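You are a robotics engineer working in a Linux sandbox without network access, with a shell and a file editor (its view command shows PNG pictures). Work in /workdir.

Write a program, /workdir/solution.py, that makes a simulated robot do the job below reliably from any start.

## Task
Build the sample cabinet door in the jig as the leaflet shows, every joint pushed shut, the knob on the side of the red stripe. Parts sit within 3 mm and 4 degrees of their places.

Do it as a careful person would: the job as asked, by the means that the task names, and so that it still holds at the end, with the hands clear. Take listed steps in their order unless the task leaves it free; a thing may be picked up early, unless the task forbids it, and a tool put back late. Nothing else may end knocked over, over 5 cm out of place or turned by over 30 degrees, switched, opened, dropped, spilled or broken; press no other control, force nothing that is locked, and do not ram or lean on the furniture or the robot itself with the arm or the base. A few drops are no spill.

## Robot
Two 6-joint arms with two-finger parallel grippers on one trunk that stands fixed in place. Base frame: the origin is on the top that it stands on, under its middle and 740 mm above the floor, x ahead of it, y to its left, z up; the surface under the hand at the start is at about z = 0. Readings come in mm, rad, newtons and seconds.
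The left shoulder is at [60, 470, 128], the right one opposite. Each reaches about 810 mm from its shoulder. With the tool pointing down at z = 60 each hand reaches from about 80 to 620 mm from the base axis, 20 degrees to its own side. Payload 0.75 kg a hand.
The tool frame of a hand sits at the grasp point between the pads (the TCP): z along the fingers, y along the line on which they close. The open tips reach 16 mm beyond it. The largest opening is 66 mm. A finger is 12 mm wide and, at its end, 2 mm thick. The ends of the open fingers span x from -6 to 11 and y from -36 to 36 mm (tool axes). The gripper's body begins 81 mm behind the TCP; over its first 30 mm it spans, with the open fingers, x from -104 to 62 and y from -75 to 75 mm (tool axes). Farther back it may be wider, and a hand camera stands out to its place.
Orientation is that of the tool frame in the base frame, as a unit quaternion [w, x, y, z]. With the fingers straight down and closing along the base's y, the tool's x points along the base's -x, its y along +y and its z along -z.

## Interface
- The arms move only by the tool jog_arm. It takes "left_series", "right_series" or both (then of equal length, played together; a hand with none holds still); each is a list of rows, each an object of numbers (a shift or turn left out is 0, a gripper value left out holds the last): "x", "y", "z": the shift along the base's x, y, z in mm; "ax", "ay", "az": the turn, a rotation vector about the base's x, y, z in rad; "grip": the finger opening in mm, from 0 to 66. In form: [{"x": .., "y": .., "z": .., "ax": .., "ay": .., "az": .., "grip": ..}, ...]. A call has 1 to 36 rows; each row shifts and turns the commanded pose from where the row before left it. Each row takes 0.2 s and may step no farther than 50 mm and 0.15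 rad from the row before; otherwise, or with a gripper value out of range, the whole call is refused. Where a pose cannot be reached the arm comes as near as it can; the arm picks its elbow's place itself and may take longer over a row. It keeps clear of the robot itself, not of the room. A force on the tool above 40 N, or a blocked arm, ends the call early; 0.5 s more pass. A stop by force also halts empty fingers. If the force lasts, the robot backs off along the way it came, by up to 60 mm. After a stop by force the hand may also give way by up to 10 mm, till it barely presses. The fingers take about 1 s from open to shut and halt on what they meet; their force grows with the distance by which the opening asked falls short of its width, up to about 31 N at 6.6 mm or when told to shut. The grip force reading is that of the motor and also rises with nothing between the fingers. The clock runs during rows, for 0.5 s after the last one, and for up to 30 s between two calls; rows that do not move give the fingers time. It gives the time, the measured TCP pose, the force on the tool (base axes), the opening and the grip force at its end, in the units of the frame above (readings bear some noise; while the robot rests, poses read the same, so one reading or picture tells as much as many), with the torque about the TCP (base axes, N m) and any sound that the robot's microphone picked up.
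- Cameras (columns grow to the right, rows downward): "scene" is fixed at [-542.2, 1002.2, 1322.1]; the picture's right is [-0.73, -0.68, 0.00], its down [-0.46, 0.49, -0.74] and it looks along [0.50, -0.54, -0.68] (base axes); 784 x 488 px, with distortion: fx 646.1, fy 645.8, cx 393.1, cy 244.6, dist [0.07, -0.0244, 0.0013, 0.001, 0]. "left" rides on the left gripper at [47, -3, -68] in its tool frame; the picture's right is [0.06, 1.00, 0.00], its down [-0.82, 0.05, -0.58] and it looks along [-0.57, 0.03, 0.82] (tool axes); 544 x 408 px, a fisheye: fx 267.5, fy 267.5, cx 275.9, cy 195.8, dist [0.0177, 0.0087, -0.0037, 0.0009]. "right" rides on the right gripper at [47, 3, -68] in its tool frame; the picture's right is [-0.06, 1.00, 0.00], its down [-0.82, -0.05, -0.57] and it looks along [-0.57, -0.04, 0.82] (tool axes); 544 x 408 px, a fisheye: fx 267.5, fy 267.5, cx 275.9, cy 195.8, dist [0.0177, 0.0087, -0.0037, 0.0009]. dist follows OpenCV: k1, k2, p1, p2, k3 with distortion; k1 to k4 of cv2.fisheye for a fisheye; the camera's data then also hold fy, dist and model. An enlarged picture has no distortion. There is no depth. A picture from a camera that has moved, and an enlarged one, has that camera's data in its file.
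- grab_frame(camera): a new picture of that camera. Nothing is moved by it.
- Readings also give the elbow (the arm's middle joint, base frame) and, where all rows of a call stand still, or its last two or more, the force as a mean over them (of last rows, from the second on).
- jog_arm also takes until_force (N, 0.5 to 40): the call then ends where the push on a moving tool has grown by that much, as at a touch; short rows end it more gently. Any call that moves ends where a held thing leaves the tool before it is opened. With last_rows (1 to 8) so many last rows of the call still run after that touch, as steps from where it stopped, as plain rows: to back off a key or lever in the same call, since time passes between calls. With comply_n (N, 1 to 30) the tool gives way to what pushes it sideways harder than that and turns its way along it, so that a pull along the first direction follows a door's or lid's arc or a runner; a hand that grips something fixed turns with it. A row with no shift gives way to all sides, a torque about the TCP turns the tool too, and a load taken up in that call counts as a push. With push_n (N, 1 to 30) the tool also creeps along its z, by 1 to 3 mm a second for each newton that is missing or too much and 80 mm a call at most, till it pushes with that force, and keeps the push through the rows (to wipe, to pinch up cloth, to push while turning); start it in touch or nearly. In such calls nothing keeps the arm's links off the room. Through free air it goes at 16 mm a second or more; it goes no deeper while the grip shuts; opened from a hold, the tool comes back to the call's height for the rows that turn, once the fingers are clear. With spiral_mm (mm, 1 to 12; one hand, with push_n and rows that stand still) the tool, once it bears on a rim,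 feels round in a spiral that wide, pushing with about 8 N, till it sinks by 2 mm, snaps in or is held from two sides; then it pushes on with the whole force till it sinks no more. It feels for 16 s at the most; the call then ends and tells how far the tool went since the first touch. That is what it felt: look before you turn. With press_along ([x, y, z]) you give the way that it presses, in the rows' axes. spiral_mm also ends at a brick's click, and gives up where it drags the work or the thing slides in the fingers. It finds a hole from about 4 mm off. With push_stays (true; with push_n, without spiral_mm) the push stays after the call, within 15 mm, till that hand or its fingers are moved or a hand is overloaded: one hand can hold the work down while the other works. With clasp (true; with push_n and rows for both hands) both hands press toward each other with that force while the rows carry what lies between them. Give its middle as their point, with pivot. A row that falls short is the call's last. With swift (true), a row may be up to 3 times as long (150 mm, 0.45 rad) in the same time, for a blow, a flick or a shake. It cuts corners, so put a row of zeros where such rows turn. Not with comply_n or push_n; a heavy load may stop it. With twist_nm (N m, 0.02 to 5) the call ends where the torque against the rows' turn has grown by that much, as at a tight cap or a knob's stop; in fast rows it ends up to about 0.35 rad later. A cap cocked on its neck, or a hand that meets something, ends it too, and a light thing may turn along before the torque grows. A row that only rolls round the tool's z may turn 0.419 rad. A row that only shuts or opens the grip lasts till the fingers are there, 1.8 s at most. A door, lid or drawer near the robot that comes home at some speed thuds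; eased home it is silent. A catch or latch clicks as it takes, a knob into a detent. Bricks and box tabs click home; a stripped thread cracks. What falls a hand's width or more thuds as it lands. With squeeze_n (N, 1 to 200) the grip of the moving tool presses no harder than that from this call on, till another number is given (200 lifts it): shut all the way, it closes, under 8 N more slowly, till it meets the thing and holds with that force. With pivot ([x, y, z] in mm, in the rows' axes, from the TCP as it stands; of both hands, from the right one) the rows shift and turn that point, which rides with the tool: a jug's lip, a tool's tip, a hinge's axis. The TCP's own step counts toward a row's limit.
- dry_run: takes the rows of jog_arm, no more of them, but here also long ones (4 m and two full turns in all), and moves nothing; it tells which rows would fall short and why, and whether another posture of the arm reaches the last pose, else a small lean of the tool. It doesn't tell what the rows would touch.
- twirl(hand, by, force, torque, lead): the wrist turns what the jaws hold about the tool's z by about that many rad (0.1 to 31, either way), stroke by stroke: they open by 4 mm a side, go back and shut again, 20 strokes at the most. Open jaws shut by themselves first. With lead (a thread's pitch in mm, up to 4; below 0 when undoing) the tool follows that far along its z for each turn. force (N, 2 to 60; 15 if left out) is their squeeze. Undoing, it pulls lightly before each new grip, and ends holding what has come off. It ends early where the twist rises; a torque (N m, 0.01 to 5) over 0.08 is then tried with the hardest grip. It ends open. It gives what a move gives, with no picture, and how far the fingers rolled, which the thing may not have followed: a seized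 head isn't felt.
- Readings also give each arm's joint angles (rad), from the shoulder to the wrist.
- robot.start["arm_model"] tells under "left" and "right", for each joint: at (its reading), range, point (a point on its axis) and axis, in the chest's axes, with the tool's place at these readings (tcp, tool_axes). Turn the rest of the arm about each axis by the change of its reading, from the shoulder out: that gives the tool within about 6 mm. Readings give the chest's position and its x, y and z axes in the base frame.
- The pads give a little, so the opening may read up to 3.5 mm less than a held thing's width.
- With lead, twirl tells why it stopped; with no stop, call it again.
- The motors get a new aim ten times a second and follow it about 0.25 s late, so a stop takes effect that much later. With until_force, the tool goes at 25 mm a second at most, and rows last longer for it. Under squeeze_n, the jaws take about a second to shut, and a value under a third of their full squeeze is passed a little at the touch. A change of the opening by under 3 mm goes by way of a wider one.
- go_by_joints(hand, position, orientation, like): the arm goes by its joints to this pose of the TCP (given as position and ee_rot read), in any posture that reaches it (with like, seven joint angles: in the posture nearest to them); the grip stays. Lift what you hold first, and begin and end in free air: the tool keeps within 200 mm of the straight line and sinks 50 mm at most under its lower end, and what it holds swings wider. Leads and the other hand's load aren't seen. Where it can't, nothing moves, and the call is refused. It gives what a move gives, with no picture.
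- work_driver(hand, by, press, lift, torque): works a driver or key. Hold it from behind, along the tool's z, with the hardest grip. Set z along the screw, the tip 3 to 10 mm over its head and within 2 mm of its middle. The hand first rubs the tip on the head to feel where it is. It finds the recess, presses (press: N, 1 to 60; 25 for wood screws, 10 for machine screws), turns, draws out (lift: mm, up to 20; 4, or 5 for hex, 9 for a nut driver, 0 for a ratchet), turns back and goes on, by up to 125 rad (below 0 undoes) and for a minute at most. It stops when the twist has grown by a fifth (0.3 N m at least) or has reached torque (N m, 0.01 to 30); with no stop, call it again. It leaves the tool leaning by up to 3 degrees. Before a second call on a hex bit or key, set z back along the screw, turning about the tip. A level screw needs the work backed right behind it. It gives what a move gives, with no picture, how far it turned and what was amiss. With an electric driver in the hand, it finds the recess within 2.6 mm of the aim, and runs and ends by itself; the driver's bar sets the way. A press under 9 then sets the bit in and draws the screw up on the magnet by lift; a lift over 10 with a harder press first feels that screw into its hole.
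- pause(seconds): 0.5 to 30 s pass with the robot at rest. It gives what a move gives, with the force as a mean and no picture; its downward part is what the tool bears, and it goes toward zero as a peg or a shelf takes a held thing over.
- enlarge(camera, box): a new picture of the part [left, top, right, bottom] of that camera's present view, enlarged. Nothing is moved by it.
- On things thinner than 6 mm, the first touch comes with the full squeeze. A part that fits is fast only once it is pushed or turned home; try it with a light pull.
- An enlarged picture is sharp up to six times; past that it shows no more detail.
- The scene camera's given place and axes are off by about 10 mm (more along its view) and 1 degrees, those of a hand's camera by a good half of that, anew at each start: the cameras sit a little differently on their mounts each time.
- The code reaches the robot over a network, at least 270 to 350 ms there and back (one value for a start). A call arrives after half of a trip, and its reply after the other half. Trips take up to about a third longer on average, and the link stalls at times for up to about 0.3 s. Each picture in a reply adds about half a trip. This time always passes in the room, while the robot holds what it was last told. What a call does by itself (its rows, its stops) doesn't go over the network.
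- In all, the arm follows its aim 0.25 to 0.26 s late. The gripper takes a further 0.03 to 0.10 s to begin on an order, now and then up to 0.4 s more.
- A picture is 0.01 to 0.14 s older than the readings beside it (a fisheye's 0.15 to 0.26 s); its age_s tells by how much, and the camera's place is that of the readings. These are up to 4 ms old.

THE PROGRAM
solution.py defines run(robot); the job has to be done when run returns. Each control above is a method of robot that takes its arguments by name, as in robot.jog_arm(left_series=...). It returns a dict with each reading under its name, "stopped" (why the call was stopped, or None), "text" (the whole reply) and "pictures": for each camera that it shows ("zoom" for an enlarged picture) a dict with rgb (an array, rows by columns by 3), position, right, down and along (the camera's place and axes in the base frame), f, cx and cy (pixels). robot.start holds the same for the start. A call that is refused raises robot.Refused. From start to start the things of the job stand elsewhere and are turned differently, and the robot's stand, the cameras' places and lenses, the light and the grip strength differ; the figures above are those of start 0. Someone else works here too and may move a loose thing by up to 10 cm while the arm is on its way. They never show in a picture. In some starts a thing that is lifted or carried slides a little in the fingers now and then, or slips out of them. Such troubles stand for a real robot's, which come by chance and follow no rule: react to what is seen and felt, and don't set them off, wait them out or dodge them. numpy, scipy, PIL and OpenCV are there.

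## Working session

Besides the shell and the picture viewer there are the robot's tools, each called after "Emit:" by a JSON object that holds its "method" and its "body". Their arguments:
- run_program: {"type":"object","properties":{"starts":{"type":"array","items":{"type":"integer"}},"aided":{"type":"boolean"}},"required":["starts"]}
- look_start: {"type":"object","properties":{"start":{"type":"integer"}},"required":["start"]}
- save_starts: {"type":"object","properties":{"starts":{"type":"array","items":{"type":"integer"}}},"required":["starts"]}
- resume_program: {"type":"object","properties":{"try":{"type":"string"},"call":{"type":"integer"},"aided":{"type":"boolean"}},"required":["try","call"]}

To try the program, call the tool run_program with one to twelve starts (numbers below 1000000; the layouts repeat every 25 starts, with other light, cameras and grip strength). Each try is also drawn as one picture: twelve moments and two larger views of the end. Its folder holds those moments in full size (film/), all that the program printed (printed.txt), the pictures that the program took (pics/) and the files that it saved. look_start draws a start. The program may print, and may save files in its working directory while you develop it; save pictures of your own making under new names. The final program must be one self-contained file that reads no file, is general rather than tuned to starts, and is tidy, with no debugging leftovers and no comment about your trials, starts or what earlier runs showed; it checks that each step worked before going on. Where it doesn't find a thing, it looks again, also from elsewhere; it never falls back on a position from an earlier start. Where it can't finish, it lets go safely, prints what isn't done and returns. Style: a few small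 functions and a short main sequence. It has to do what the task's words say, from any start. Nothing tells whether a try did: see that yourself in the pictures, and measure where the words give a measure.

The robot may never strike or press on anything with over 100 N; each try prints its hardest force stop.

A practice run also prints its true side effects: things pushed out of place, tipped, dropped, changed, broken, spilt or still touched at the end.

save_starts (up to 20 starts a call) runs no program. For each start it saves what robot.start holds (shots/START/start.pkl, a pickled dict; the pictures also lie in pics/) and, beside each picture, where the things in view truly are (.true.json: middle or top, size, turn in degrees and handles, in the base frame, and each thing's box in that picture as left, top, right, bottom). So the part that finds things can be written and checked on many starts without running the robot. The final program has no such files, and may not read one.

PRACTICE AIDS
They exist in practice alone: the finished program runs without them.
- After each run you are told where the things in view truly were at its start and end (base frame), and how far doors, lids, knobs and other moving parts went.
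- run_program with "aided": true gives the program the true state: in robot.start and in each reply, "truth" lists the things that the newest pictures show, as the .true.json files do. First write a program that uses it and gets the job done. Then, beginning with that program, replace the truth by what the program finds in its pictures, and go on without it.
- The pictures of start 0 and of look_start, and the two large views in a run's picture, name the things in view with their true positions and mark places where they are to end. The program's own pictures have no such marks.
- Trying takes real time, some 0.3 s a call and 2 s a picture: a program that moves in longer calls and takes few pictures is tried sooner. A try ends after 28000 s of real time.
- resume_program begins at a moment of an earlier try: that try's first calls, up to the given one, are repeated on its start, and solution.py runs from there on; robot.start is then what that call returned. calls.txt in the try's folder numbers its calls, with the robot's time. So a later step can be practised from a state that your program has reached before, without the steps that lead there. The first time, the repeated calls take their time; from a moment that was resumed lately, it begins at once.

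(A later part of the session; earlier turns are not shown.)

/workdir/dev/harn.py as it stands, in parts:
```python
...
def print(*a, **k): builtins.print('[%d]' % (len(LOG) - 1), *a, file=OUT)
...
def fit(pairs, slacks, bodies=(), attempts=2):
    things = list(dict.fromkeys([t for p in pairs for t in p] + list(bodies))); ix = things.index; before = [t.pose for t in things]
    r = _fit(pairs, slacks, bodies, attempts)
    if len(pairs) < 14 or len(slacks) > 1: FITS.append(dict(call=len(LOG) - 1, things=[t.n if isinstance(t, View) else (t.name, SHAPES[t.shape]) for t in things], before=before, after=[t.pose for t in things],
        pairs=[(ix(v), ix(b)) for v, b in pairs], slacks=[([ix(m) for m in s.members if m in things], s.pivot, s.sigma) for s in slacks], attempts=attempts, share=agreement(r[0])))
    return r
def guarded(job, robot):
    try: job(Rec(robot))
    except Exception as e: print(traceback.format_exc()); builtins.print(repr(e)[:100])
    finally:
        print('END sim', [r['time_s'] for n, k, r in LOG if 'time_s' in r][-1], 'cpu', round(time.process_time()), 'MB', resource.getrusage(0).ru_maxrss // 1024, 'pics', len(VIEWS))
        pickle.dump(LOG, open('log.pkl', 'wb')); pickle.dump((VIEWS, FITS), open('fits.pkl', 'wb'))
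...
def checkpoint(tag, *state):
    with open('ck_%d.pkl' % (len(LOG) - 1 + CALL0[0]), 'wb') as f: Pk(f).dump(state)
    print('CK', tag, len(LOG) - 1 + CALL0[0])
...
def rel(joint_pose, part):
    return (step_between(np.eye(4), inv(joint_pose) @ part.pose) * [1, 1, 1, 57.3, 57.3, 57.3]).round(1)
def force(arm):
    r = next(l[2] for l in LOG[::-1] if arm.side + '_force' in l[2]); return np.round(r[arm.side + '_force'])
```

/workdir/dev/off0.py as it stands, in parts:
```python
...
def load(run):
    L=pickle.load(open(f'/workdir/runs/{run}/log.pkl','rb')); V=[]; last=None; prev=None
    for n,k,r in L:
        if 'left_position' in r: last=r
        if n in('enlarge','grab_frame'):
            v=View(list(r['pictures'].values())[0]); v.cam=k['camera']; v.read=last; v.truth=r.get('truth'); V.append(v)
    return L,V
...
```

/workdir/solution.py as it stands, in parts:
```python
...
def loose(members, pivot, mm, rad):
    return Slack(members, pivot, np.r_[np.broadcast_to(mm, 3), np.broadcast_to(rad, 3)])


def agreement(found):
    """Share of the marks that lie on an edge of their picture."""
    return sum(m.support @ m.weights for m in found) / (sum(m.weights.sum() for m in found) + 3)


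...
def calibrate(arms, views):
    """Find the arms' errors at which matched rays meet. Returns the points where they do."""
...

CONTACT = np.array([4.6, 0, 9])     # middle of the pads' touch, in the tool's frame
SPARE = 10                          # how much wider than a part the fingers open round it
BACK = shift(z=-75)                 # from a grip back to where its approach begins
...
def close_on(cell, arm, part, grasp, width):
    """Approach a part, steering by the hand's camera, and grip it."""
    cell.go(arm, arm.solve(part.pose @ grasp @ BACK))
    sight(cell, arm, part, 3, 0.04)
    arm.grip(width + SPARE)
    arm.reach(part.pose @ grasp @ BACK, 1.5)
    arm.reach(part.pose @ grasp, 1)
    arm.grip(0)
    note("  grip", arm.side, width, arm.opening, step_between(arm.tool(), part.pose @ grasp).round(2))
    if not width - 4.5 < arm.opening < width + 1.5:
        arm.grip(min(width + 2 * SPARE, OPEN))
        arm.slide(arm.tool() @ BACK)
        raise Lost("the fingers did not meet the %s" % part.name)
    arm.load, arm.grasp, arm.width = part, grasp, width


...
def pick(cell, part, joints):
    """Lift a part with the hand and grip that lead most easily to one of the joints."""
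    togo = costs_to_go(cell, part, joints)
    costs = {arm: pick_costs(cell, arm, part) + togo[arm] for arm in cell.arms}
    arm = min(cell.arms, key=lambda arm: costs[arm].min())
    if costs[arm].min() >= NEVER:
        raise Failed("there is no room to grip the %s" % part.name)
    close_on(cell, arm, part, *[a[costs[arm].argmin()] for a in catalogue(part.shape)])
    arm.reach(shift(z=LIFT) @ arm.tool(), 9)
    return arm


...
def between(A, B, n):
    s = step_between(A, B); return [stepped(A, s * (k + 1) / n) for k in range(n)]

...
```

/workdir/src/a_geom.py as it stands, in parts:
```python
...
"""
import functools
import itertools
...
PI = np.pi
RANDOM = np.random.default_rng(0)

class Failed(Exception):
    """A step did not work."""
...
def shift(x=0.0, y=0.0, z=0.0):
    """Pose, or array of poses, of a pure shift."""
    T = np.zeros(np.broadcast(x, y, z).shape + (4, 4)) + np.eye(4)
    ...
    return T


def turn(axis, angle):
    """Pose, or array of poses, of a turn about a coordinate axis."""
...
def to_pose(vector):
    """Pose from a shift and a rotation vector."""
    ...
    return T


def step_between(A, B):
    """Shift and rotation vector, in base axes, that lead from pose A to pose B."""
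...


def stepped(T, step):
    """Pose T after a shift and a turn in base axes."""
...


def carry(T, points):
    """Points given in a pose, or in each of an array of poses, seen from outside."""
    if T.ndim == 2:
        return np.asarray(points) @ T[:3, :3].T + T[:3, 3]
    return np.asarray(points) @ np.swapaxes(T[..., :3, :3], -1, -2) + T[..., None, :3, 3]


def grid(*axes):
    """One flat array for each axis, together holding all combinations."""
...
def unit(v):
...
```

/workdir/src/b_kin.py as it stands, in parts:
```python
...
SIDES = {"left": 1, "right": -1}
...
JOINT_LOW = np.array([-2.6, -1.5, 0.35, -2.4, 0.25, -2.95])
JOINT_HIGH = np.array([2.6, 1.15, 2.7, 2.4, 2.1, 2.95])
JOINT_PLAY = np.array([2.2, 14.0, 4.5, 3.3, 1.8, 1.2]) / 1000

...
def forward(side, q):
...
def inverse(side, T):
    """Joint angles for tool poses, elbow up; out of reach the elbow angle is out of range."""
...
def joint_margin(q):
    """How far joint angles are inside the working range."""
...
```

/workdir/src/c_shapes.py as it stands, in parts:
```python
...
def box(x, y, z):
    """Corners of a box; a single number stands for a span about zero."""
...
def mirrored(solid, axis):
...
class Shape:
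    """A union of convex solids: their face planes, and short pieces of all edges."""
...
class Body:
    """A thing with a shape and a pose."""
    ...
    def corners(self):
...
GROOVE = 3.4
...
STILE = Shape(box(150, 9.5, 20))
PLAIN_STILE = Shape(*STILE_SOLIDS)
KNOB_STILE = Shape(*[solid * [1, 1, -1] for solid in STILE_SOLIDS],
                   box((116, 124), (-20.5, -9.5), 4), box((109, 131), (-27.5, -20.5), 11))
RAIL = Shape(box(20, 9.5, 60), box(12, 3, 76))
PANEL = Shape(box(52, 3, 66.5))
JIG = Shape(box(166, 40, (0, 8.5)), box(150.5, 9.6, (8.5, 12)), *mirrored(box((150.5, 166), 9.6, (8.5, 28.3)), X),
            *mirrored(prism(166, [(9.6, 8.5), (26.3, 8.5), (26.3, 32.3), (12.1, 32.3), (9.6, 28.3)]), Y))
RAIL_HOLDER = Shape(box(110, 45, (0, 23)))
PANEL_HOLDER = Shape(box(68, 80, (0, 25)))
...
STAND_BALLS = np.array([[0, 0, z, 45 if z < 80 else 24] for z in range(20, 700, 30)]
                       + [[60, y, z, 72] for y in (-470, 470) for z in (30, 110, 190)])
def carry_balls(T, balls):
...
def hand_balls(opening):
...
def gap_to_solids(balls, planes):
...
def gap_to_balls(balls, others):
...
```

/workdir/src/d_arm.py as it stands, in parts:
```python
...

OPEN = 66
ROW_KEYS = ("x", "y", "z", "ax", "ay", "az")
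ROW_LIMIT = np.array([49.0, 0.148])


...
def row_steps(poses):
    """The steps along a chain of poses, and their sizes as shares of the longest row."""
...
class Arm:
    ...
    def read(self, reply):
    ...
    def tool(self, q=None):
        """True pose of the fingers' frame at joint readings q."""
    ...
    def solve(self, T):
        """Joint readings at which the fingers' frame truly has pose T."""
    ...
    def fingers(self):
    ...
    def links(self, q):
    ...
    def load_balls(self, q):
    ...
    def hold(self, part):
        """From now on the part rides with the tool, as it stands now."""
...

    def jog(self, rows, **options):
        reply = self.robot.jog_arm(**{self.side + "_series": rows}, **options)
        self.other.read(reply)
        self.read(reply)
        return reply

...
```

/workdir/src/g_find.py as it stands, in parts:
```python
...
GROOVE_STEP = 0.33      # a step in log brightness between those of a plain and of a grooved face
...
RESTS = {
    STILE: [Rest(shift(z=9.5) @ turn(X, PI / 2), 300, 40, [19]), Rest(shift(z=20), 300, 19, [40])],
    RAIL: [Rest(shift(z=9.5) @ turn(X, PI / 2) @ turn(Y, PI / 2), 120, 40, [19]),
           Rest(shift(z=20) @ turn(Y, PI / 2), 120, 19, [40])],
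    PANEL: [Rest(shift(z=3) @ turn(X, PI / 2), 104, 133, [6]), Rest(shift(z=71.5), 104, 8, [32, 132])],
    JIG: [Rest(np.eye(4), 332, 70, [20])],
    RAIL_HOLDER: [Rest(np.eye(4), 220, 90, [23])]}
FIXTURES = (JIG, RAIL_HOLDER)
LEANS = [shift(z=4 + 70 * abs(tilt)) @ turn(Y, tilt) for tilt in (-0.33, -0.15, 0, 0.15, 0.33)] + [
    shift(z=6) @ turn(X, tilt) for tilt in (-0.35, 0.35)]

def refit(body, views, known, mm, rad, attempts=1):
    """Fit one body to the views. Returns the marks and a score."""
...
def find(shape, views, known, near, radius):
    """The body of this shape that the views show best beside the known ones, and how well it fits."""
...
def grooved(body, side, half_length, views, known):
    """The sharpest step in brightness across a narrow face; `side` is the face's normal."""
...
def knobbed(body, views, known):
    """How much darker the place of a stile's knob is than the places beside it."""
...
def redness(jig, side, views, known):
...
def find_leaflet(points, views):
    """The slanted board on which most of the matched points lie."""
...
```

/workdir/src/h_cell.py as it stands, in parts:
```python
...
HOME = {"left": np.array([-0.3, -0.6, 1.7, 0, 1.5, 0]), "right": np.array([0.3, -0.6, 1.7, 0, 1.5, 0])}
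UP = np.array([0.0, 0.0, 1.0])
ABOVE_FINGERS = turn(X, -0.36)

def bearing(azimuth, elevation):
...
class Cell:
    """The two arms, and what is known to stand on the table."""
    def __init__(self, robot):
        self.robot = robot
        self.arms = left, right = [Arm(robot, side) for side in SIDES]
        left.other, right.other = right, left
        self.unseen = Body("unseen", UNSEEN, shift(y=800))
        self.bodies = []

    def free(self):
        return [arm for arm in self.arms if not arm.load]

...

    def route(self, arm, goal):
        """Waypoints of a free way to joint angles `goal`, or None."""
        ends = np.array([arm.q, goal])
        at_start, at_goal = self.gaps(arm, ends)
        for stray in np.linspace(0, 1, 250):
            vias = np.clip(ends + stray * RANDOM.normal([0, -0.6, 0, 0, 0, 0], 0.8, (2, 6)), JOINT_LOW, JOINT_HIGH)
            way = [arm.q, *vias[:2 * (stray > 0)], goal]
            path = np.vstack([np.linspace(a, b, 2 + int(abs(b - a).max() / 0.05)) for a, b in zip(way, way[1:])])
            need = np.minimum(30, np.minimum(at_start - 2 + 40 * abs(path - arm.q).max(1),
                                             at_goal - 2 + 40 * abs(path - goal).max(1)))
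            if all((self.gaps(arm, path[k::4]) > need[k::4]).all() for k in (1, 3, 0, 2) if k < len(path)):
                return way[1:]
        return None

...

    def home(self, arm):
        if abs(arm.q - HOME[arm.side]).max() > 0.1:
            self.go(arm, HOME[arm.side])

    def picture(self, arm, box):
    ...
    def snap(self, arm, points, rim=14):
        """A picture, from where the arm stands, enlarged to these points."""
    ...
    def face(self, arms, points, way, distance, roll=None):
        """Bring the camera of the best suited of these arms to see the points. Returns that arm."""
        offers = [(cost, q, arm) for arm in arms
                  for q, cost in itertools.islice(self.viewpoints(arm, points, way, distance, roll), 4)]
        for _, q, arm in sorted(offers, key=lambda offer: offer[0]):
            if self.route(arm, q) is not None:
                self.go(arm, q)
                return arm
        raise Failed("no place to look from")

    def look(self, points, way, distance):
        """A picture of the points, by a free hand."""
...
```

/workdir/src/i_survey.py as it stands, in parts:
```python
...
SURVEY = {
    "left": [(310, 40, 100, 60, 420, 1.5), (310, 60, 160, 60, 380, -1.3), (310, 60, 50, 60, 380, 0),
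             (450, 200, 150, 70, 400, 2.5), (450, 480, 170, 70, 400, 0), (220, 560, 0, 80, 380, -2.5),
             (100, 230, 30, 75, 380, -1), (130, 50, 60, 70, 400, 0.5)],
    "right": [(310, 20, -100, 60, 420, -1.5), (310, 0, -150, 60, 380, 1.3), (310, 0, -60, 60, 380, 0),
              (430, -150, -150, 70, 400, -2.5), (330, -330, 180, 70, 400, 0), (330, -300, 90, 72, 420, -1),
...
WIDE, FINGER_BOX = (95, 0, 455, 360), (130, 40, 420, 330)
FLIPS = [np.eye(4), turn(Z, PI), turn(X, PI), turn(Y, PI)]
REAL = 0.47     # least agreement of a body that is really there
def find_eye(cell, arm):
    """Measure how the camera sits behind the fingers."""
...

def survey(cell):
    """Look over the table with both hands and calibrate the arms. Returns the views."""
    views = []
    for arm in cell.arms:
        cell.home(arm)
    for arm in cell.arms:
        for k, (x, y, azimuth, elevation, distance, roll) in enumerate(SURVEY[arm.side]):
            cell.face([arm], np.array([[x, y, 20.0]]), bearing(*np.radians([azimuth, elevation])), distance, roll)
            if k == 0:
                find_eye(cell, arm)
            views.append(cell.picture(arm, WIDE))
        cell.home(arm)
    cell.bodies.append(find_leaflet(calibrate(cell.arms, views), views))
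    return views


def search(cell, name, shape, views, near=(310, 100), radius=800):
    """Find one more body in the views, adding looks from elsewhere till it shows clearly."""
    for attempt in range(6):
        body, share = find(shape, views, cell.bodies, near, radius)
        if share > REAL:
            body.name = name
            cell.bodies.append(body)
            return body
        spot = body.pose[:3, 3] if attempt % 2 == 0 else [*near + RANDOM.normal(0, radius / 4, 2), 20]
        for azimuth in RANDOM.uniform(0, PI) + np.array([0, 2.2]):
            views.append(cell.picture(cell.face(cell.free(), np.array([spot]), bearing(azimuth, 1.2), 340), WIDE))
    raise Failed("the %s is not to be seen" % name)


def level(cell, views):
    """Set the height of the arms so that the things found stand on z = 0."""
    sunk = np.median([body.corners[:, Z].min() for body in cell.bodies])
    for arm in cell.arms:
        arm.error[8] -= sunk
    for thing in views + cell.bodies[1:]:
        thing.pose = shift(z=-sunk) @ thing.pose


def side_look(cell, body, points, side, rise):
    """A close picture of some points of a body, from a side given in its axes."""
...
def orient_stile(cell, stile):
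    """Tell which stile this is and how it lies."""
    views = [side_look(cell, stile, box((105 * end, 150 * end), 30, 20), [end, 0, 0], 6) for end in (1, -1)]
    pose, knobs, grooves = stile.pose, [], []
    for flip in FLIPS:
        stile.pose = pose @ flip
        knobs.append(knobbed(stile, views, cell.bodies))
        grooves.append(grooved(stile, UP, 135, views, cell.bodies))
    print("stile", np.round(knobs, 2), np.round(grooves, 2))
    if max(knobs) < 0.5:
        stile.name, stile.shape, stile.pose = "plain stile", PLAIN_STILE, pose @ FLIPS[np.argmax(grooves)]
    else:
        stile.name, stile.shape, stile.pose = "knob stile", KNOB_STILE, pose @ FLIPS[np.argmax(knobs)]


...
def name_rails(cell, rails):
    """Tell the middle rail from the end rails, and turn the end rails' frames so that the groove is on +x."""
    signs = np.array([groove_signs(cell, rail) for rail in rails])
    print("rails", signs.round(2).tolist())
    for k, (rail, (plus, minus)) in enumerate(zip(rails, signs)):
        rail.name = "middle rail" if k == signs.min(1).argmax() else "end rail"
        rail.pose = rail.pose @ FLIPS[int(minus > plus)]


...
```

```bash
cd /workdir && cp -r src tmp/src_v1 && python3 - <<'E'
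def sub(f,a,b):
    s=open(f).read(); assert a in s,(f,a); open(f,'w').write(s.replace(a,b))
def cut(f,a,b,new):
    s=open(f).read(); i=s.index(a); j=s.index(b,i) if b else len(s); open(f,'w').write(s[:i]+new+s[j:])
sub('src/a_geom.py','import functools','import copy\nimport functools')
sub('src/a_geom.py','''def carry(T, points):''','''def between(A, B, count):
    """So many evenly spaced poses after A, the last of them B."""
    step = step_between(A, B)
    return np.array([stepped(A, step * (k + 1) / count) for k in range(count)])


def carry(T, points):''')
sub('src/a_geom.py','RANDOM = ','UP = np.array([0.0, 0.0, 1.0])\nRANDOM = ')
sub('src/h_cell.py','UP = np.array([0.0, 0.0, 1.0])\n','')
sub('src/b_kin.py','[2.2, 14.0, 4.5, 3.3, 1.8, 1.2]) / 1000','[2.2, 15.0, 5.0, 3.3, 1.8, 1.2]) / 1000\nJOINT_GIVE = np.array([0, 2.6, 3.0, 0, 0, 0]) / 1e6     # rad per N mm, of the joints that bear a push')
sub('src/c_shapes.py','PANEL = Shape(','''RAIL_LIPS = mirrored(box((12, 20), (GROOVE, 9.5), 60), Y)
END_RAIL = Shape(box((-20, 12), 9.5, 60), box(12, 3, 76), *RAIL_LIPS)
MIDDLE_RAIL = Shape(box(12, 9.5, 60), box(12, 3, 76), *RAIL_LIPS, *[lip * [-1, 1, 1] for lip in RAIL_LIPS])
PANEL = Shape(''')
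sub('src/d_arm.py','OPEN = 66\n','''OPEN = 66
CONTACT = np.array([4.6, 0, 9])     # middle of the pads' touch, in the tool's frame
STRIDE, HELD_BACK = 4, 8            # of a glide, and the lag at which it counts as stuck
''')
sub('src/j_plan.py',"CONTACT = np.array([4.6, 0, 9])     # middle of the pads' touch, in the tool's frame\n",'')
cut('src/d_arm.py','    def jog(',None,'''    def jog(self, rows):
        reply = self.robot.jog_arm(**{self.side + "_series": rows})
        trouble = reply["stopped"]
        for arm in (self.other, self):
            arm.read(reply)
            if arm.load and arm.opening < 2.5:
                arm.load, trouble = None, "the %s slipped out of the fingers" % arm.load.name
        if reply["stopped"] and "now the measured one" in reply["stopped"]:
            self.aim = self.goal = self.q
        if trouble:
            raise Failed(trouble)

    def grip(self, opening):
        self.jog([{"grip": float(min(opening, OPEN))}, {}])

    def drive(self, aims):
        """Command these joint angles, one a row."""
        rows = []
        for step, size in zip(*row_steps(forward(self.side, np.array([self.aim, *aims])))):
            rows += [step / (1 + int(size))] * (1 + int(size))
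        for some in np.array_split(rows, 1 + len(rows) // 36):
            self.aim = inverse(self.side, functools.reduce(stepped, some, forward(self.side, self.aim)))
            self.jog([dict(zip(ROW_KEYS, map(float, row))) for row in some])

    def follow(self, path, onward=False):
        """Run through joint angles, leading each joint by its play.

        With `onward`, the path goes on from the end of the last one, wherever the arm has got to.
        """
        aims, last = [self.aim], self.goal if onward else self.q
        for q in path:
            lead = aims[-1] - last + 30 * (q - last)
            aims.append(q + np.clip(lead, self.sag - JOINT_PLAY, self.sag + JOINT_PLAY))
            last = q
        self.goal = last
        self.drive(aims[1:])

    def sweep(self, waypoints):
        """Go through joint angles on straight legs that begin and end gently."""
        path, self.sag = [], np.zeros(6)
        for a, b in zip([self.q] + waypoints, waypoints):
            size = 8 * row_steps(forward(self.side, np.linspace(a, b, 9)))[1].max()
            t = np.linspace(0, 1, 3 + int(size / 0.68))[1:, None]
            path += list(a + (b - a) * t * t * (3 - 2 * t))
        self.follow(path)

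    def slide(self, T, row=12.0):
        """Take the tool to pose T in a straight line, `row` mm a row."""
        step = step_between(self.tool(), T)
        path = self.solve(between(self.tool(), T, 1 + int(max(norm(step[:3]), 300 * norm(step[3:])) / row)))
        if joint_margin(path).min() < -0.2:
            raise Failed("the %s hand cannot reach that far" % self.side)
        self.follow(path)

    def reach(self, T):
        """Slide to pose T in free air, and learn there how the joints sag."""
        self.slide(T)
        for _ in range(3):
            lead = self.aim - self.q
            self.sag = np.clip(self.sag, lead - JOINT_PLAY, lead + JOINT_PLAY)
            if norm(step_between(self.tool(), T) * [1, 1, 0.5, 80, 80, 80]) < 1.8:
                break
            self.follow([self.solve(T)])

    def glide(self, T, way, spot=CONTACT, blind=0):
        """Go along `way` to pose T in short strides, till there or stuck. Returns the distance left.

        A spot of the tool's frame is steered along a straight line, except over the last `blind` mm.
        """
        end, steer, self.goal = carry(T, spot), np.zeros(3), self.q
        distance_left = (end - carry(self.tool(), spot)) @ way
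        for ahead in np.linspace(distance_left, 0, 2 + int(max(distance_left, 0) / STRIDE))[1:]:
            q = self.solve(shift(*steer - ahead * way) @ T)
            self.follow(np.linspace(self.goal, q, 4)[1:], onward=True)
            miss = end - ahead * way - carry(self.tool(), spot)
            distance_left = miss @ way + ahead
            if miss @ way > HELD_BACK or (miss + steer) @ way > 1.5 * HELD_BACK:
                break
            steer += 0.5 * miss * (ahead > blind)
        return distance_left

    def press(self, newtons):
        """Bear down with about this force without drifting aside, and ease off again."""
        heights = forward(self.side, np.vstack([self.q, self.q + 1e-4 * np.eye(6)]))[:, Z, 3]
        levers = (heights[0] - heights[1:]) / 1e-4
        lead = (np.sign(levers) * JOINT_PLAY + newtons * levers * JOINT_GIVE) * (JOINT_GIVE > 0)
        self.drive([*np.linspace(self.aim, self.q + self.sag + lead, 5)[1:], self.q + self.sag + lead])
        self.ease()

    def ease(self):
        """Take all strain off the arm where it stands."""
        self.drive(np.linspace(self.aim, self.q + self.sag, 3)[1:])
''')
cut('src/h_cell.py','        self.bodies = []','    def free(','''        self.bodies = []                # all things known
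        self.door, self.loose = [], []  # the jig and the parts in it, and the other parts

    def supposing(self, bodies):
        """The same cell with these things on the table instead."""
        cell = copy.copy(self)
        cell.bodies = bodies
        return cell

''')
cut('src/h_cell.py','    def route(','    def home(','''    def exits(self, arm, q):
        """Joint angles from which q is reached from above or along the fingers."""
        T = arm.tool(q)
        exits = arm.solve(np.array([shift(z=up) @ T @ shift(z=-back) for up in (0, 50, 110) for back in (0, 50)]))
        return exits[(joint_margin(exits) > -0.05) | (np.arange(len(exits)) == 0)]

    def route(self, arm, goal):
        """Waypoints of a free way to joint angles `goal`, or None."""
        ends = np.array([arm.q, goal])
        (at_start, at_goal), exits = self.gaps(arm, ends), [self.exits(arm, q) for q in ends]
        for stray in np.linspace(0, 1, 400):
            out, back = (options[RANDOM.integers(len(options)) * (stray > 0)] for options in exits)
            vias = [out, back] + stray * RANDOM.normal([0, -0.6, 0, 0, 0, 0], 0.8, (2, 6))
            way = [arm.q, out, *np.clip(vias, JOINT_LOW, JOINT_HIGH)[:2 * (stray > 0.06)], back, goal]
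            path = np.vstack([np.linspace(a, b, 2 + int(abs(b - a).max() / 0.04)) for a, b in zip(way, way[1:])])
            need = np.minimum(32 - 12 * stray, np.minimum(at_start - 2 + 40 * abs(path - arm.q).max(1),
                                                          at_goal - 2 + 40 * abs(path - goal).max(1)))
            if all((self.gaps(arm, path[k::4]) > need[k::4]).all() for k in (1, 3, 0, 2)):
                return [b for a, b in zip(way, way[1:]) if abs(b - a).max() > 1e-3]
        return None

    def go(self, arm, goal, way=None):
        """Take an arm to joint angles, round whatever is in the way."""
        way = way or self.route(arm, goal)
        if way is None:
            raise Failed("no free way for the %s arm" % arm.side)
        if way:
            arm.sweep(way)

''')
sub('src/h_cell.py','''            if self.route(arm, q) is not None:
                self.go(arm, q)
''','''            way = self.route(arm, q)
            if way is not None:
                self.go(arm, q, way)
''')
cut('src/i_survey.py','def survey(',None,'''def survey(cell):
    """Wide pictures of the whole table from both hands."""
    views = []
    for arm in cell.arms:
        cell.home(arm)
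    for arm in cell.arms:
        for x, y, azimuth, elevation, distance, roll in SURVEY[arm.side]:
            cell.face([arm], np.array([[x, y, 20.0]]), bearing(*np.radians([azimuth, elevation])), distance, roll)
            if arm.eye is arm.mount:
                find_eye(cell, arm)
            views.append(cell.picture(arm, WIDE))
        cell.home(arm)
    return views


def search(cell, name, shape, views, near=(310, 100), radius=800, guesses=()):
    """Find one more body in the views, adding looks from elsewhere till it shows clearly."""
    for attempt in range(6):
        body, share = find(shape, views, cell.bodies, near, radius * (1 + attempt))
        for pose in guesses:
            if all(norm((pose - known.pose)[:3, 3]) > 15 for known in cell.bodies):
                again = Body(name, shape, pose)
                again_share = agreement(refit(again, views, cell.bodies, 3, 0.03)[0])
                if again_share > share:
                    body, share = again, again_share
        note("   search", name, round(share, 2), body.pose[:3, 3].round())
        if share > REAL:
            body.name = name
            cell.bodies.append(body)
            return body
        spot = body.pose[:3, 3] if attempt % 2 == 0 else [*near + RANDOM.normal(0, radius / 4, 2), 20]
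        for azimuth in RANDOM.uniform(0, PI) + np.array([0, 2.2]):
            views.append(cell.picture(cell.face(cell.free(), np.array([spot]), bearing(azimuth, 1.2), 340), WIDE))
    raise Failed("a %s is not to be seen" % name)


def find_parts(cell, views):
    """Find the parts that are not in the door."""
    old, found = cell.loose, []
    cell.bodies = [body for body in cell.bodies if body not in old and body.shape not in KINDS] + cell.door[1:]
    x, y = cell.door[0].pose[:2, 3]
    for name, kind, count, *where in (("stile", STILE, 2), ("rail", RAIL, 3), ("panel", PANEL, 2, (x, y - 290), 220)):
        guesses = [part.pose for part in old if KINDS[part.shape] is kind]
        for _ in range(count - sum(KINDS[part.shape] is kind for part in cell.door[1:])):
            found.append(search(cell, name, kind, views, *where, guesses=guesses))
    cell.loose = found


def level(cell, views):
    """Set the height of the arms so that the things found stand on z = 0."""
    things = cell.door + cell.loose
    sunk = np.median([body.corners[:, Z].min() for body in things if body.shape is not PANEL])
    for arm in cell.arms:
        arm.error[8] -= sunk
    for thing in views + things:
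        thing.pose = shift(z=-sunk) @ thing.pose


def side_look(cell, body, points, side, rise):
    """A close picture of some points of a body, from a side given in its axes."""
    way = body.pose[:3, :3] @ side
    view = cell.look(carry(body.pose, points), unit(way + rise * UP), 220)
    share = agreement(fit([(view, body)], [loose([view], body.pose, 2, 0.008)], cell.bodies)[0])
    if share < 0.35:
        raise Failed("the %s is not where it was" % body.name)
    return view


def face_stripe(cell, jig, views):
    """Turn the jig's frame so that the red stripe is on its -y side."""
    for side in (1, -1, 1, -1):
        if abs(redness(jig, 1, views, cell.bodies) - redness(jig, -1, views, cell.bodies)) > 0.25:
            break
        views = views + [side_look(cell, jig, box(90, [26.3 * side], [26]), [0, side, 0], RANDOM.uniform(0.8, 1.6))]
    jig.pose = jig.pose @ FLIPS[int(redness(jig, 1, views, cell.bodies) > redness(jig, -1, views, cell.bodies))]


def groove_signs(cell, part, axis, views=()):
    """How clearly a part's two narrow faces, on the + and the - side of an axis, show a groove."""
    sides, signs = np.eye(3)[axis] * [[1], [-1]], []
    for side in sides:
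        if part.pose[Z, :3] @ side > -0.7 and (not views or part.pose[Z, :3] @ side < 0.7):
            views = [*views, side_look(cell, part, 20 * side + box(60, 9.5, 60) * (1 - abs(side)), side, 0.8)]
        signs.append(grooved(part, side, 50, views, cell.bodies))
    return np.array(signs)


def stile_signs(cell, stile):
    """For each way in which a stile's frame may be flipped: the signs of a knob, and of a groove on top."""
    views = [side_look(cell, stile, box((105 * end, 150 * end), 30, 20), [end, 0, 0], 6) for end in (1, -1)]
    flipped = [Body("stile", STILE, stile.pose @ flip) for flip in FLIPS]
    others = [body for body in cell.bodies if body is not stile]
    knobs = [0.4 if body.pose[Z, Y] > 0.7 else knobbed(body, views, others) for body in flipped]
    return knobs, np.repeat(np.minimum(groove_signs(cell, stile, Z, views), 2 * GROOVE_STEP), 2)


def name_parts(cell):
    """Tell which stile and which rail is which, and turn their frames as their grooves and the knob lie."""
    seated = [part.shape for part in cell.door]
    stiles, rails = ([part for part in cell.loose if part.shape is kind] for kind in (STILE, RAIL))
    signs = [stile_signs(cell, stile) for stile in stiles]
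    note("stiles", np.round(signs, 2).tolist())
    for k, (stile, (knobs, grooves)) in enumerate(zip(stiles, signs)):
        if KNOB_STILE not in seated and k == np.argmax([max(knobs) for knobs, _ in signs]):
            stile.name, stile.shape, flip = "knob stile", KNOB_STILE, np.argmax(knobs - grooves)
        else:
            stile.name, stile.shape, flip = "plain stile", PLAIN_STILE, np.argmax(grooves)
        stile.pose = stile.pose @ FLIPS[flip]
    signs = [groove_signs(cell, rail, X) for rail in rails]
    note("rails", np.round(signs, 2).tolist())
    for k, (rail, grooves) in enumerate(zip(rails, signs)):
        middle = MIDDLE_RAIL not in seated and k == np.argmax(np.min(signs, 1))
        rail.name, rail.shape = ("middle rail", MIDDLE_RAIL) if middle else ("end rail", END_RAIL)
        rail.pose = rail.pose @ FLIPS[np.argmax(grooves)]


def explore(cell):
    """Calibrate the arms and find everything on the table."""
    cell.bodies, cell.loose = [], []
    views = survey(cell)
    cell.bodies.append(find_leaflet(calibrate(cell.arms, views), views))
    jig = search(cell, "jig", JIG, views)
    cell.door = [jig]
    find_parts(cell, views)
    level(cell, views)
    x, y = jig.pose[:2, 3]
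    search(cell, "rail holder", RAIL_HOLDER, views, (x, y + 290), 160)
    panels = [part.pose for part in cell.loose if part.shape is PANEL]
    feet, yaw = carry(np.array(panels), [[0, 0, -66.5]]).mean((0, 1)), np.arctan2(panels[0][Y, X], panels[0][X, X])
    cell.bodies.append(Body("panel holder", PANEL_HOLDER, shift(*feet[:2]) @ turn(Z, yaw)))
    cell.unseen.pose = shift(y=y - 470)
    face_stripe(cell, jig, views)
    name_parts(cell)


def take_stock(cell):
    """See which parts still stand in the door, and find the others anew."""
    views = survey(cell)
    for part in cell.door[1:]:
        seen = Body(part.name, part.shape, part.pose)
        others = [body for body in cell.bodies if body is not part]
        share = agreement(refit(seen, views, others, 1.5, 0.01)[0])
        note("   stands", part.name, round(share, 2), norm(seen.corners - part.corners, axis=1).max().round(1))
        if share < 0.35:
            cell.door.remove(part)
    find_parts(cell, views)
    name_parts(cell)
''')
sub('src/g_find.py','FIXTURES = (JIG, RAIL_HOLDER)','''FIXTURES = (JIG, RAIL_HOLDER)
KINDS = {STILE: STILE, PLAIN_STILE: STILE, KNOB_STILE: STILE,
         RAIL: RAIL, END_RAIL: RAIL, MIDDLE_RAIL: RAIL, PANEL: PANEL}''')
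sub('src/i_survey.py',"if body not in old and body.shape not in KINDS]","if body.shape not in KINDS]")
E
cat > src/j_plan.py <<'E'


# ---------------------------------------------------------------- choosing grips

# A place for a part: its pose there, and the height above that at which it first meets the others.
Joint = namedtuple("Joint", "pose entry")
SPARE = 10                  # how much wider than a part the fingers open round it
NEAR, FAR = 10, 55          # distances of the fingertips from a part at which the hand looks at it
LIFT, HOVER = 70, 20
NEVER = 1000.0
ACROSS = {X: turn(Z, PI / 2), Y: np.eye(4), Z: turn(X, PI / 2)}
# For each kind of part: its axis along which the fingers close, the width, and the spots to grip.
GRIPS = {
    STILE: [(Y, 19, box([-50, -25, 0, 25, 50], [0], [-9, 9])), (Z, 40, box([-40, 0, 40], [0], [0]))],
    RAIL: [(Y, 19, box([0], [0], [-46, -15, 15, 46])), (X, 40, box([0], [0], [-50, -25, 0, 25, 50])),
           (X, 24, box([0], [0], 70))],
    PANEL: [(Y, 6, box([-30, 0, 30], [0], [-48, 0, 48]))]}


@functools.cache
def catalogue(shape):
    """The tool's poses in a part, and the widths, of all grips that leave the part room in the hand."""
    poses, widths = [], []
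    for axis, width, spots in GRIPS[KINDS[shape]]:
        spot, angle, roll = grid(range(len(spots)), np.arange(0, 2 * PI, PI / 12), (0, PI))
        G = shift(*spots[spot].T) @ ACROSS[axis] @ turn(Y, angle) @ turn(Z, roll) @ shift(*-CONTACT)
        G = G[gap_to_solids(carry_balls(G, hand_balls(width + SPARE)), shape.planes) > 3.5]
        poses, widths = poses + list(G), widths + [width] * len(G)
    return np.array(poses), np.array(widths)


def backed(shape, grasps, gap):
    """Grips drawn back along the fingers till their tips are this far from the part."""
    depths = np.arange(0, 120, 2.0)
    inside = distance(shape.planes, carry(grasps, [4.6, 0, 16] - depths[:, None] * UP)) < 3.5
    return grasps @ shift(z=-gap - (inside * depths).max(-1))


def lever(grasps):
    """Where grips touch a part, seen from its middle."""
    return carry(grasps, CONTACT[None])[..., 0, :]


@functools.cache
def meeting_poses(count):
    """Poses in the air between the arms in which a part might change hands."""
    poses = shift(*RANDOM.uniform([200, -110, 280], [400, 110, 430], (count, 3)).T)
    poses[:, :3, :3] = Rotation.from_quat(RANDOM.normal(size=(count, 4))).as_matrix()
    return poses


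def exchange_costs(side, held, offered):
    """Cost of passing a part from each grip `held` on this side to each grip `offered` to the other hand."""
    reach, hands = [], []
    for hand, (grasps, widths) in zip(sorted(SIDES, key=lambda s: s != side), (held, offered)):
        reach.append(np.float32([joint_margin(inverse(hand, meeting_poses(700) @ G)) > 0.25 for G in grasps]))
        hands.append(np.float32([carry_balls(G, hand_balls(w + SPARE)) for G, w in zip(grasps, widths)]))
    gaps = np.array([gap_to_balls(hands[1], balls) for balls in hands[0]])
    chances = reach[0] @ reach[1].T
    costs = 2 + np.maximum(0, 20 - gaps) / 8 + 3 / (chances + 1) + norm(lever(offered[0]), axis=1) / 100
    return np.where((gaps > 7) & (chances > 1), costs, NEVER)


@functools.cache
def exchange_table(shape):
    return exchange_costs("left", catalogue(shape), catalogue(shape))


def visit_costs(cell, arm, part, pose, lift, grasps, widths):
    """Cost of having the hand at each grip of a part at this pose, coming or going with or without it."""
    T = pose @ grasps
    q = arm.solve(np.array([T, T @ shift(z=-25), pose @ backed(part.shape, grasps, FAR), shift(z=lift) @ T]))
    margin, costs = joint_margin(q).min(0), np.full(len(T), NEVER)
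    for width in set(widths):
        k = np.flatnonzero((margin > 0.04) & (widths == width) & (T[:, Z, Z] < -0.45))
        if len(k):
            openings = (width + SPARE, width + SPARE, OPEN, width)
            gap = np.min([cell.gaps(arm, a[k], opening, [part], True) + slack
                          for a, opening, slack in zip(q, openings, (0, -2, -12, -12))], 0)
            costs[k] = np.where(gap > 0.5, 3 / (np.maximum(gap, 0) + 1) + 0.06 / margin[k], NEVER)
    return costs


def pick_costs(cell, arm, part, pose):
    """Cost of lifting a part from this pose with each grip."""
    grasps, widths = catalogue(part.shape)
    upright = -(pose @ grasps)[:, Z, Z]
    sideways = norm(np.cross(lever(grasps), pose[Z, :3]), axis=1)
    return visit_costs(cell, arm, part, pose, LIFT, grasps, widths) + 2 * (1 - upright) + sideways / 50


def place_costs(cell, arm, part, joint, grasps, widths):
    """Cost of putting a part into its joint with each grip."""
    upright = -(joint.pose @ grasps)[:, Z, Z]
    sideways = norm(np.cross(lever(grasps), joint.pose[Z, :3]), axis=1)
    return (visit_costs(cell, arm, part, joint.pose, joint.entry + 2 * HOVER, grasps, widths)
            + 6 * (1 - upright) + sideways / 12)


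def costs_to_go(cell, part, joints):
    """For each arm and grip, the least cost of getting the part into one of the joints from there."""
    left, right = cell.arms
    final = {arm: np.min([place_costs(cell, arm, part, joint, *catalogue(part.shape)) for joint in joints], 0)
             for arm in cell.arms}
    table, costs = {left: exchange_table(part.shape), right: exchange_table(part.shape).T}, final
    for _ in range(2):
        costs = {arm: np.minimum(final[arm], (table[arm] + costs[arm.other]).min(1)) for arm in cell.arms}
    return costs


def best_pick(cell, part, joints):
    """The cost, the arm and the grip's number of the easiest way to get a part into one of the joints."""
    togo = costs_to_go(cell, part, joints)
    costs = np.array([pick_costs(cell, arm, part, part.pose) + togo[arm] for arm in cell.arms])
    side, k = np.unravel_index(costs.argmin(), costs.shape)
    return costs.min(), cell.arms[side], k


def liftable(cell, part, pose):
    return any(pick_costs(cell, arm, part, pose).min() < NEVER for arm in cell.arms)


def meeting(cell, giver, grasp):
    """The best pose of the giver's part for the other hand to take it with this grip, or None."""
    taker, poses = giver.other, meeting_poses(6000)
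    q = np.array([arm.solve(poses @ G) for arm, grip in ((giver, giver.grasp), (taker, grasp))
                  for G in (grip, backed(giver.load.shape, grip, FAR))])
    ease = np.minimum(joint_margin(q).min(0), 0.4)
    travel = abs(q[0] - giver.q).sum(1) + abs(q[3] - taker.q).sum(1)
    for k in np.argsort(0.02 * travel - ease)[:min(60, (ease > 0.1).sum())]:
        gaps = [cell.gaps(giver, q[:2, k]).min(), cell.gaps(taker, q[2:, k], OPEN, [giver.load], True).min(),
                gap_to_balls(giver.links(q[:2, k]), taker.balls(q[2:, k])).min(),
                gap_to_balls(giver.balls(q[:2, k]), taker.links(q[2:, k])).min(),
                gap_to_balls(taker.links(q[2:, k]), giver.load_balls(q[0, k])).min()]
        if min(gaps) > 25:
            return poses[k]
    return None
E
cat > src/k_skills.py <<'E'


# ---------------------------------------------------------------- gripping and carrying

def note(*words):
    print(*words)


def sight(cell, arm, part, mm, rad):
    """Measure a part with this arm's camera."""
    before, view = part.pose, cell.snap(arm, part.corners, 25)
    for scale in (1, 3):
        part.pose = before
        share = agreement(refit(part, [view], cell.bodies, mm * scale, rad * scale, 3 * scale)[0])
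        note("  sight", part.name, round(share, 2), rel(before, part))
        if share > REAL:
            if arm.other.load is part:
                arm.other.hold(part)
            return
    part.pose = before
    raise Failed("the %s is not where it was" % part.name)


def close_on(cell, arm, part, grasp, width):
    """Approach a part, steering by the hand's camera, and grip it."""
    cell.go(arm, arm.solve(part.pose @ backed(part.shape, grasp, FAR)))
    sight(cell, arm, part, 3, 0.03)
    arm.reach(part.pose @ backed(part.shape, grasp, NEAR))
    sight(cell, arm, part, 1.5, 0.015)
    arm.grip(width + SPARE)
    arm.reach(part.pose @ backed(part.shape, grasp, NEAR))
    if arm.glide(part.pose @ grasp, (part.pose @ grasp)[:3, Z]) > 4:
        raise Failed("the fingers were held back at the %s" % part.name)
    miss = step_between(np.eye(4), inv(part.pose @ grasp) @ arm.tool())
    arm.grip(0)
    note("  grip", arm.side, width, arm.opening, miss.round(2), lever(grasp).round(), grasp[:3, Z].round(2))
    if not width - 4 < arm.opening < width + 1.5:
        raise Failed("the fingers did not meet the %s" % part.name)
    arm.load, arm.grasp, arm.width = part, grasp @ to_pose(miss * [1, 0, 1, 0, 1, 0]), width


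def let_go(arm, spare=SPARE):
    """Open the hand and draw it back."""
    part, arm.load = arm.load, None
    arm.grip(arm.width + spare)
    arm.slide(arm.tool() @ inv(arm.grasp) @ backed(part.shape, arm.grasp, FAR), 10)
    arm.grip(OPEN)


def pick(cell, part, joints):
    """Lift a part with the hand and grip that lead most easily to one of the joints."""
    cost, arm, k = best_pick(cell, part, joints)
    if cost >= NEVER:
        raise Failed("there is no room to grip the %s" % part.name)
    cell.home(arm.other)
    close_on(cell, arm, part, *[a[k] for a in catalogue(part.shape)])
    arm.slide(shift(z=LIFT) @ arm.tool(), 8)
    return arm


def hand_over(cell, giver, costs):
    """Pass the part to the other hand, with the grip that costs least."""
    part, taker = giver.load, giver.other
    grasps, widths = catalogue(part.shape)
    cell.home(taker)
    for k in np.argsort(costs)[:min(20, (costs < NEVER).sum())]:
        pose = meeting(cell, giver, grasps[k])
        if pose is not None:
            cell.go(giver, giver.solve(pose @ giver.grasp))
            close_on(cell, taker, part, grasps[k], widths[k])
            let_go(giver)
            cell.home(giver)
            return taker
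    raise Failed("the %s cannot change hands" % part.name)


def bring(cell, part, joints):
    """Bring the part over one of the joints, in a hand that can put it in. Returns that arm and joint."""
    arm = next((arm for arm in cell.arms if arm.load is part), None) or pick(cell, part, joints)
    togo = costs_to_go(cell, part, joints)
    for _ in range(4):
        held = arm.grasp[None], np.array([arm.width])
        costs = [place_costs(cell, arm, part, joint, *held)[0] for joint in joints]
        passing = exchange_costs(arm.side, held, catalogue(part.shape))[0] + togo[arm.other]
        if min(costs) < min(NEVER, passing.min() + 0.5):
            joint = joints[np.argmin(costs)]
            cell.home(arm.other)
            cell.go(arm, arm.solve(shift(z=joint.entry + 2 * HOVER) @ joint.pose @ arm.grasp))
            return arm, joint
        arm = hand_over(cell, arm, passing)
    raise Failed("no grip suits the %s" % part.name)


# ---------------------------------------------------------------- closing joints

def door_views(cell, observer, points):
    """Pictures of these points and of the whole door from two sides, as a list for each side."""
    whole, groups = np.vstack([body.corners for body in cell.door] + [points]), []
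    ways = bearing(SIDES[observer.side] * np.array([1.05, 2.6]), 0.4)
    for way in sorted(ways, key=lambda way: -way @ (observer.tool()[:3, 3] - points.mean(0))):
        cell.face([observer], points, way, 250)
        groups.append([cell.snap(observer, points), cell.snap(observer, whole)])
    return groups


def measure(cell, observer, part, joint):
    """Measure a part at its joint against the door. Returns how far it was from where it was thought to be."""
    holder, before = observer.other, Body(part.name, part.shape, part.pose)
    points = np.vstack([part.corners, part.corners - 45 * UP])
    points = points[points[:, Z] < points[:, Z].min() + 170]
    groups, pivot = door_views(cell, observer, points), shift(*points.mean(0))
    slacks, views = [loose(group, pivot, 1.5, 0.005) for group in groups], sum(groups, [])
    freedom = loose([part], part.pose, [1.5, 1, 2.5], [0.015, 0.02, 0.01])
    if holder.load is part:
        views.append(cell.snap(holder, points))
        slacks.append(loose([views[-1], part], pivot, 2, 0.008))
        freedom = loose([part], holder.tool() @ shift(*CONTACT), [2.5, 0.7, 2.5], [0.02, 0.035, 0.01])
    for scale in (1, 3):
        part.pose = before.pose
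        found, _ = fit([(view, body) for view in views for body in cell.door + [part]],
                       slacks + [freedom._replace(sigma=freedom.sigma * scale)], cell.bodies, 2 * scale)
        share = agreement([marks for marks in found if marks.body is part])
        note("  measure", round(share, 2), [round(agreement([m for m in found if m.body is b]), 2) for b in cell.door], rel(before.pose, part), rel(joint.pose, part))
        if share > REAL:
            if holder.load is part:
                holder.hold(part)
            return norm(part.corners - before.corners, axis=1).max()
    part.pose = before.pose
    raise Failed("the %s is not where it should be" % part.name)


def line_up(cell, arm, joint):
    """Hold the part over its joint, till measuring it changes little."""
    for _ in range(4):
        arm.reach(shift(z=joint.entry + HOVER) @ joint.pose @ arm.grasp)
        if measure(cell, arm.other, arm.load, joint) < 2.5:
            break


def tip_in(arm, joint):
    """Lay a stile into the jig: one end first, along to the end block, then the other end."""
    def tilted(x, z, tilt):
        return joint.pose @ shift(x + 150, 0, z - 20) @ turn(Y, tilt) @ shift(-150, 0, 20) @ arm.grasp

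    arm.reach(tilted(-5, 28, 0.04))
    arm.glide(tilted(-5, 7, 0.04), -UP, blind=12)
    poses = [tilted(-5, 7, 0.04), tilted(4, 7, 0.04), tilted(4, 1, 0), tilted(0, -6, 0)]
    arm.follow(arm.solve(np.vstack([between(a, b, 6) for a, b in zip(poses, poses[1:])])), onward=True)


def lower(arm, joint, offset):
    """Lower the part into its joint, set off a little in the joint's axes. Returns the height left."""
    part, pose = arm.load, joint.pose @ shift(*offset)
    if part.shape is PLAIN_STILE:
        tip_in(arm, joint)
    else:
        foot = [0, 0, part.shape.corners[:, Z].min()] * joint.pose[Z, :3]
        arm.glide(shift(z=-6) @ pose @ arm.grasp, -UP, carry(inv(arm.grasp), foot), joint.entry + 9)
    note("  lowered", rel(joint.pose, part), force(arm))
    return (part.pose - joint.pose)[Z, 3]


def insert(cell, arm, joint):
    """Put the held part into its joint and push it home."""
    for offset in ((0, 0), (0, 0), (1.5, 0), (-1.5, 0), (0, 1.2), (0, -1.2)):
        line_up(cell, arm, joint)
        if lower(arm, joint, offset) < 5:
            arm.press(15)
            note("  pressed", rel(joint.pose, arm.load), force(arm))
            let_go(arm, 2 * SPARE)
            return
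        arm.ease()
        arm.slide(shift(z=joint.entry + HOVER - (arm.load.pose - joint.pose)[Z, 3]) @ arm.tool(), 4)
    raise Failed("the %s does not go into its joint" % arm.load.name)


def fit_part(cell, part, joints):
    """Bring a part to one of the joints, close the joint and check it."""
    arm, joint = bring(cell, part, joints)
    checkpoint(part.name, cell, arm, joint)
    insert(cell, arm, joint)
    cell.home(arm)
    part.pose = joint.pose
    if measure(cell, arm.other, part, joint) > 4:
        raise Failed("the %s does not sit in its place" % part.name)
    part.pose = joint.pose
    cell.loose.remove(part)
    cell.door.append(part)
E
cat > src/l_main.py <<'E'


# ---------------------------------------------------------------- the leaflet's steps

# In the leaflet's order: a part, its pose in the jig, the flips that leave it the same, and its joint's entry.
Place = namedtuple("Place", "name shape pose flips entry")
PLACES = [
    Place("plain stile", PLAIN_STILE, shift(z=32), FLIPS[:2], 20),
    *[Place("end rail", END_RAIL, end @ shift(-130, 0, 112), FLIPS[::2], 16) for end in FLIPS[:2]],
    Place("middle rail", MIDDLE_RAIL, shift(z=112), FLIPS, 16),
    *[Place("panel", PANEL, shift(x, 0, 112), FLIPS, 142.5) for x in (-65, 65)],
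    Place("knob stile", KNOB_STILE, shift(z=192), FLIPS[:1], 16)]


def open_places(cell):
    jig = cell.door[0]
    return [place for place in PLACES
            if all(norm((jig.pose @ place.pose - part.pose)[:3, 3]) > 10 for part in cell.door)]


def ghosts(cell, places):
    """Stand-ins for the parts that will fill these places."""
    return [Body(place.name, place.shape, cell.door[0].pose @ place.pose) for place in places]


def when_needed(cell, part):
    """The cell as it will be when this part's turn has come at the latest, without the other loose parts."""
    places = open_places(cell)
    turn_number = max(k for k, place in enumerate(places) if place.shape is part.shape)
    return cell.supposing([b for b in cell.bodies if b not in cell.loose] + ghosts(cell, places[:turn_number]))


def in_the_way(cell, part):
    """Whether a loose part lies where the door will stand, or will be shut in by it."""
    door = np.vstack([body.planes for body in ghosts(cell, open_places(cell))])
    balls = carry_balls(part.pose, part.shape.balls)
    return gap_to_solids(balls, door) < 5 or not liftable(when_needed(cell, part), part, part.pose)


def free_spots(cell, part):
    """The nearest places on the table where a part can lie clear of everything."""
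    rests = np.array([rest.pose @ flip for rest in RESTS[KINDS[part.shape]] for flip in FLIPS])
    rests = rests[carry(rests, part.shape.corners)[..., Z].min(1) > -0.1]
    rest = rests[np.argmax(rests[:, Z, :3] @ part.pose[Z, :3] - rests[:, Z, 3] / 80)]
    x, y, yaw = grid(np.arange(100, 560, 35), np.arange(-350, 540, 35), np.arange(0, 2 * PI, PI / 4))
    poses = shift(x, y) @ turn(Z, yaw) @ rest
    others = np.vstack([b.planes for b in cell.bodies + [cell.unseen] + ghosts(cell, PLACES) if b is not part])
    later, spots = when_needed(cell, part), []
    for pose in poses[np.argsort(norm((poses - part.pose)[:, :3, 3], axis=1) + RANDOM.uniform(0, 80, len(poses)))]:
        balls = carry_balls(pose, part.shape.balls)
        if (abs(balls[:, X] - 330).max() < 280 and gap_to_balls(balls, STAND_BALLS) > 30
                and gap_to_solids(balls, others) > 35 and liftable(later, part, pose)):
            spots.append(Joint(pose, 20))
            if len(spots) == 8:
                break
    if not spots:
        raise Failed("there is no room to put the %s down" % part.name)
    return spots


def put_aside(cell, part):
    """Lay a part down at a free spot."""
    note("put aside", part.name)
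    arm, spot = bring(cell, part, free_spots(cell, part))
    arm.reach(shift(z=HOVER) @ spot.pose @ arm.grasp)
    arm.glide(shift(z=-5) @ spot.pose @ arm.grasp, -UP, blind=10)
    arm.ease()
    let_go(arm)
    part.pose = spot.pose


def blocker(cell, parts):
    """A loose part that can be lifted, and that keeps one of these parts from being lifted."""
    for other, part in itertools.product(cell.loose, parts):
        without = cell.supposing([body for body in cell.bodies if body is not other])
        if other is not part and liftable(without, part, part.pose) and liftable(cell, other, other.pose):
            return other
    raise Failed("there is no room to grip the %s" % parts[0].name)


def advance(cell):
    """Do the next thing: clear the way, or put in the leaflet's next part."""
    places = open_places(cell)
    joints = [Joint(cell.door[0].pose @ place.pose @ flip, place.entry)
              for place in places if place.shape is places[0].shape for flip in place.flips]
    parts = [part for part in cell.loose if part.shape is places[0].shape]
    held = [arm.load for arm in cell.arms if arm.load]
    if held:
        return fit_part(cell, held[0], joints) if held[0] in parts else put_aside(cell, held[0])
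    awkward = [part for part in cell.loose if in_the_way(cell, part)]
    urgent = [part for part in parts if part in awkward] if set(awkward) <= set(parts) else []
    wanted = urgent or [part for part in awkward if part not in parts] or parts
    movable = [part for part in wanted if liftable(cell, part, part.pose)]
    if not movable:
        return put_aside(cell, blocker(cell, wanted))
    if movable[0] not in parts:
        return put_aside(cell, movable[0])
    return fit_part(cell, min(movable, key=lambda part: best_pick(cell, part, joints)[0]), joints)


def withdraw(cell):
    """After a failed step, get both hands clear of things; a part that is held stays in one hand."""
    for arm in cell.arms:
        arm.ease()
        if arm.load and arm.other.load:
            let_go(arm)
        elif not arm.load and (arm.opening < OPEN - 5 or cell.gaps(arm, arm.q[None])[0] < 20):
            arm.grip(max(arm.opening, arm.width) + SPARE)
            arm.slide(arm.tool() @ shift(z=-70), 8)
            arm.grip(OPEN)
        elif arm.load and cell.gaps(arm, arm.q[None])[0] < 10:
            arm.slide(shift(z=40) @ arm.tool(), 6)


def build(cell):
    """Work till the door is whole, looking things over again after each mishap."""
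    todo, mishaps = [explore], 0
    while todo or open_places(cell):
        try:
            while todo:
                todo[0](cell)
                todo.pop(0)
            if open_places(cell):
                checkpoint("advance", cell)
                advance(cell)
        except Failed as trouble:
            mishaps += 1
            print("Trouble: %s." % trouble)
            if mishaps > 6:
                raise
            todo = [withdraw] + [step for step in todo if step is explore]
            if len(todo) == 1 and len(cell.free()) == 2:
                todo.append(take_stock)
    for arm in cell.arms:
        cell.home(arm)
E
cat > dev/p8.py <<'E'
def run(robot): guarded(lambda r: build(Cell(r)), robot)
E
python3 - <<'E'
f='/workdir/src/k_skills.py'; s=open(f).read()
s=s.replace("    arm.grip(width + SPARE)\n    arm.reach(part.pose @ backed","    arm.width = width\n    arm.grip(width + SPARE)\n    arm.reach(part.pose @ backed").replace("    arm.load, arm.grasp, arm.width = part, grasp @ to_pose(miss * [1, 0, 1, 0, 1, 0]), width","    arm.load, arm.grasp = part, grasp @ to_pose(miss * [1, 0, 1, 0, 1, 0])")
s=s.replace("foot = [0, 0, part.shape.corners[:, Z].min()] * joint.pose[Z, :3]","foot = part.shape.corners[:, Z].min() * joint.pose[Z, :3]")
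open(f,'w').write(s)
E
./mk.sh src/*.py dev/harn.py dev/p8.py; python3 -m pyflakes solution.py 2>&1 | head
```

```text
python3.13: No module named pyflakes
```

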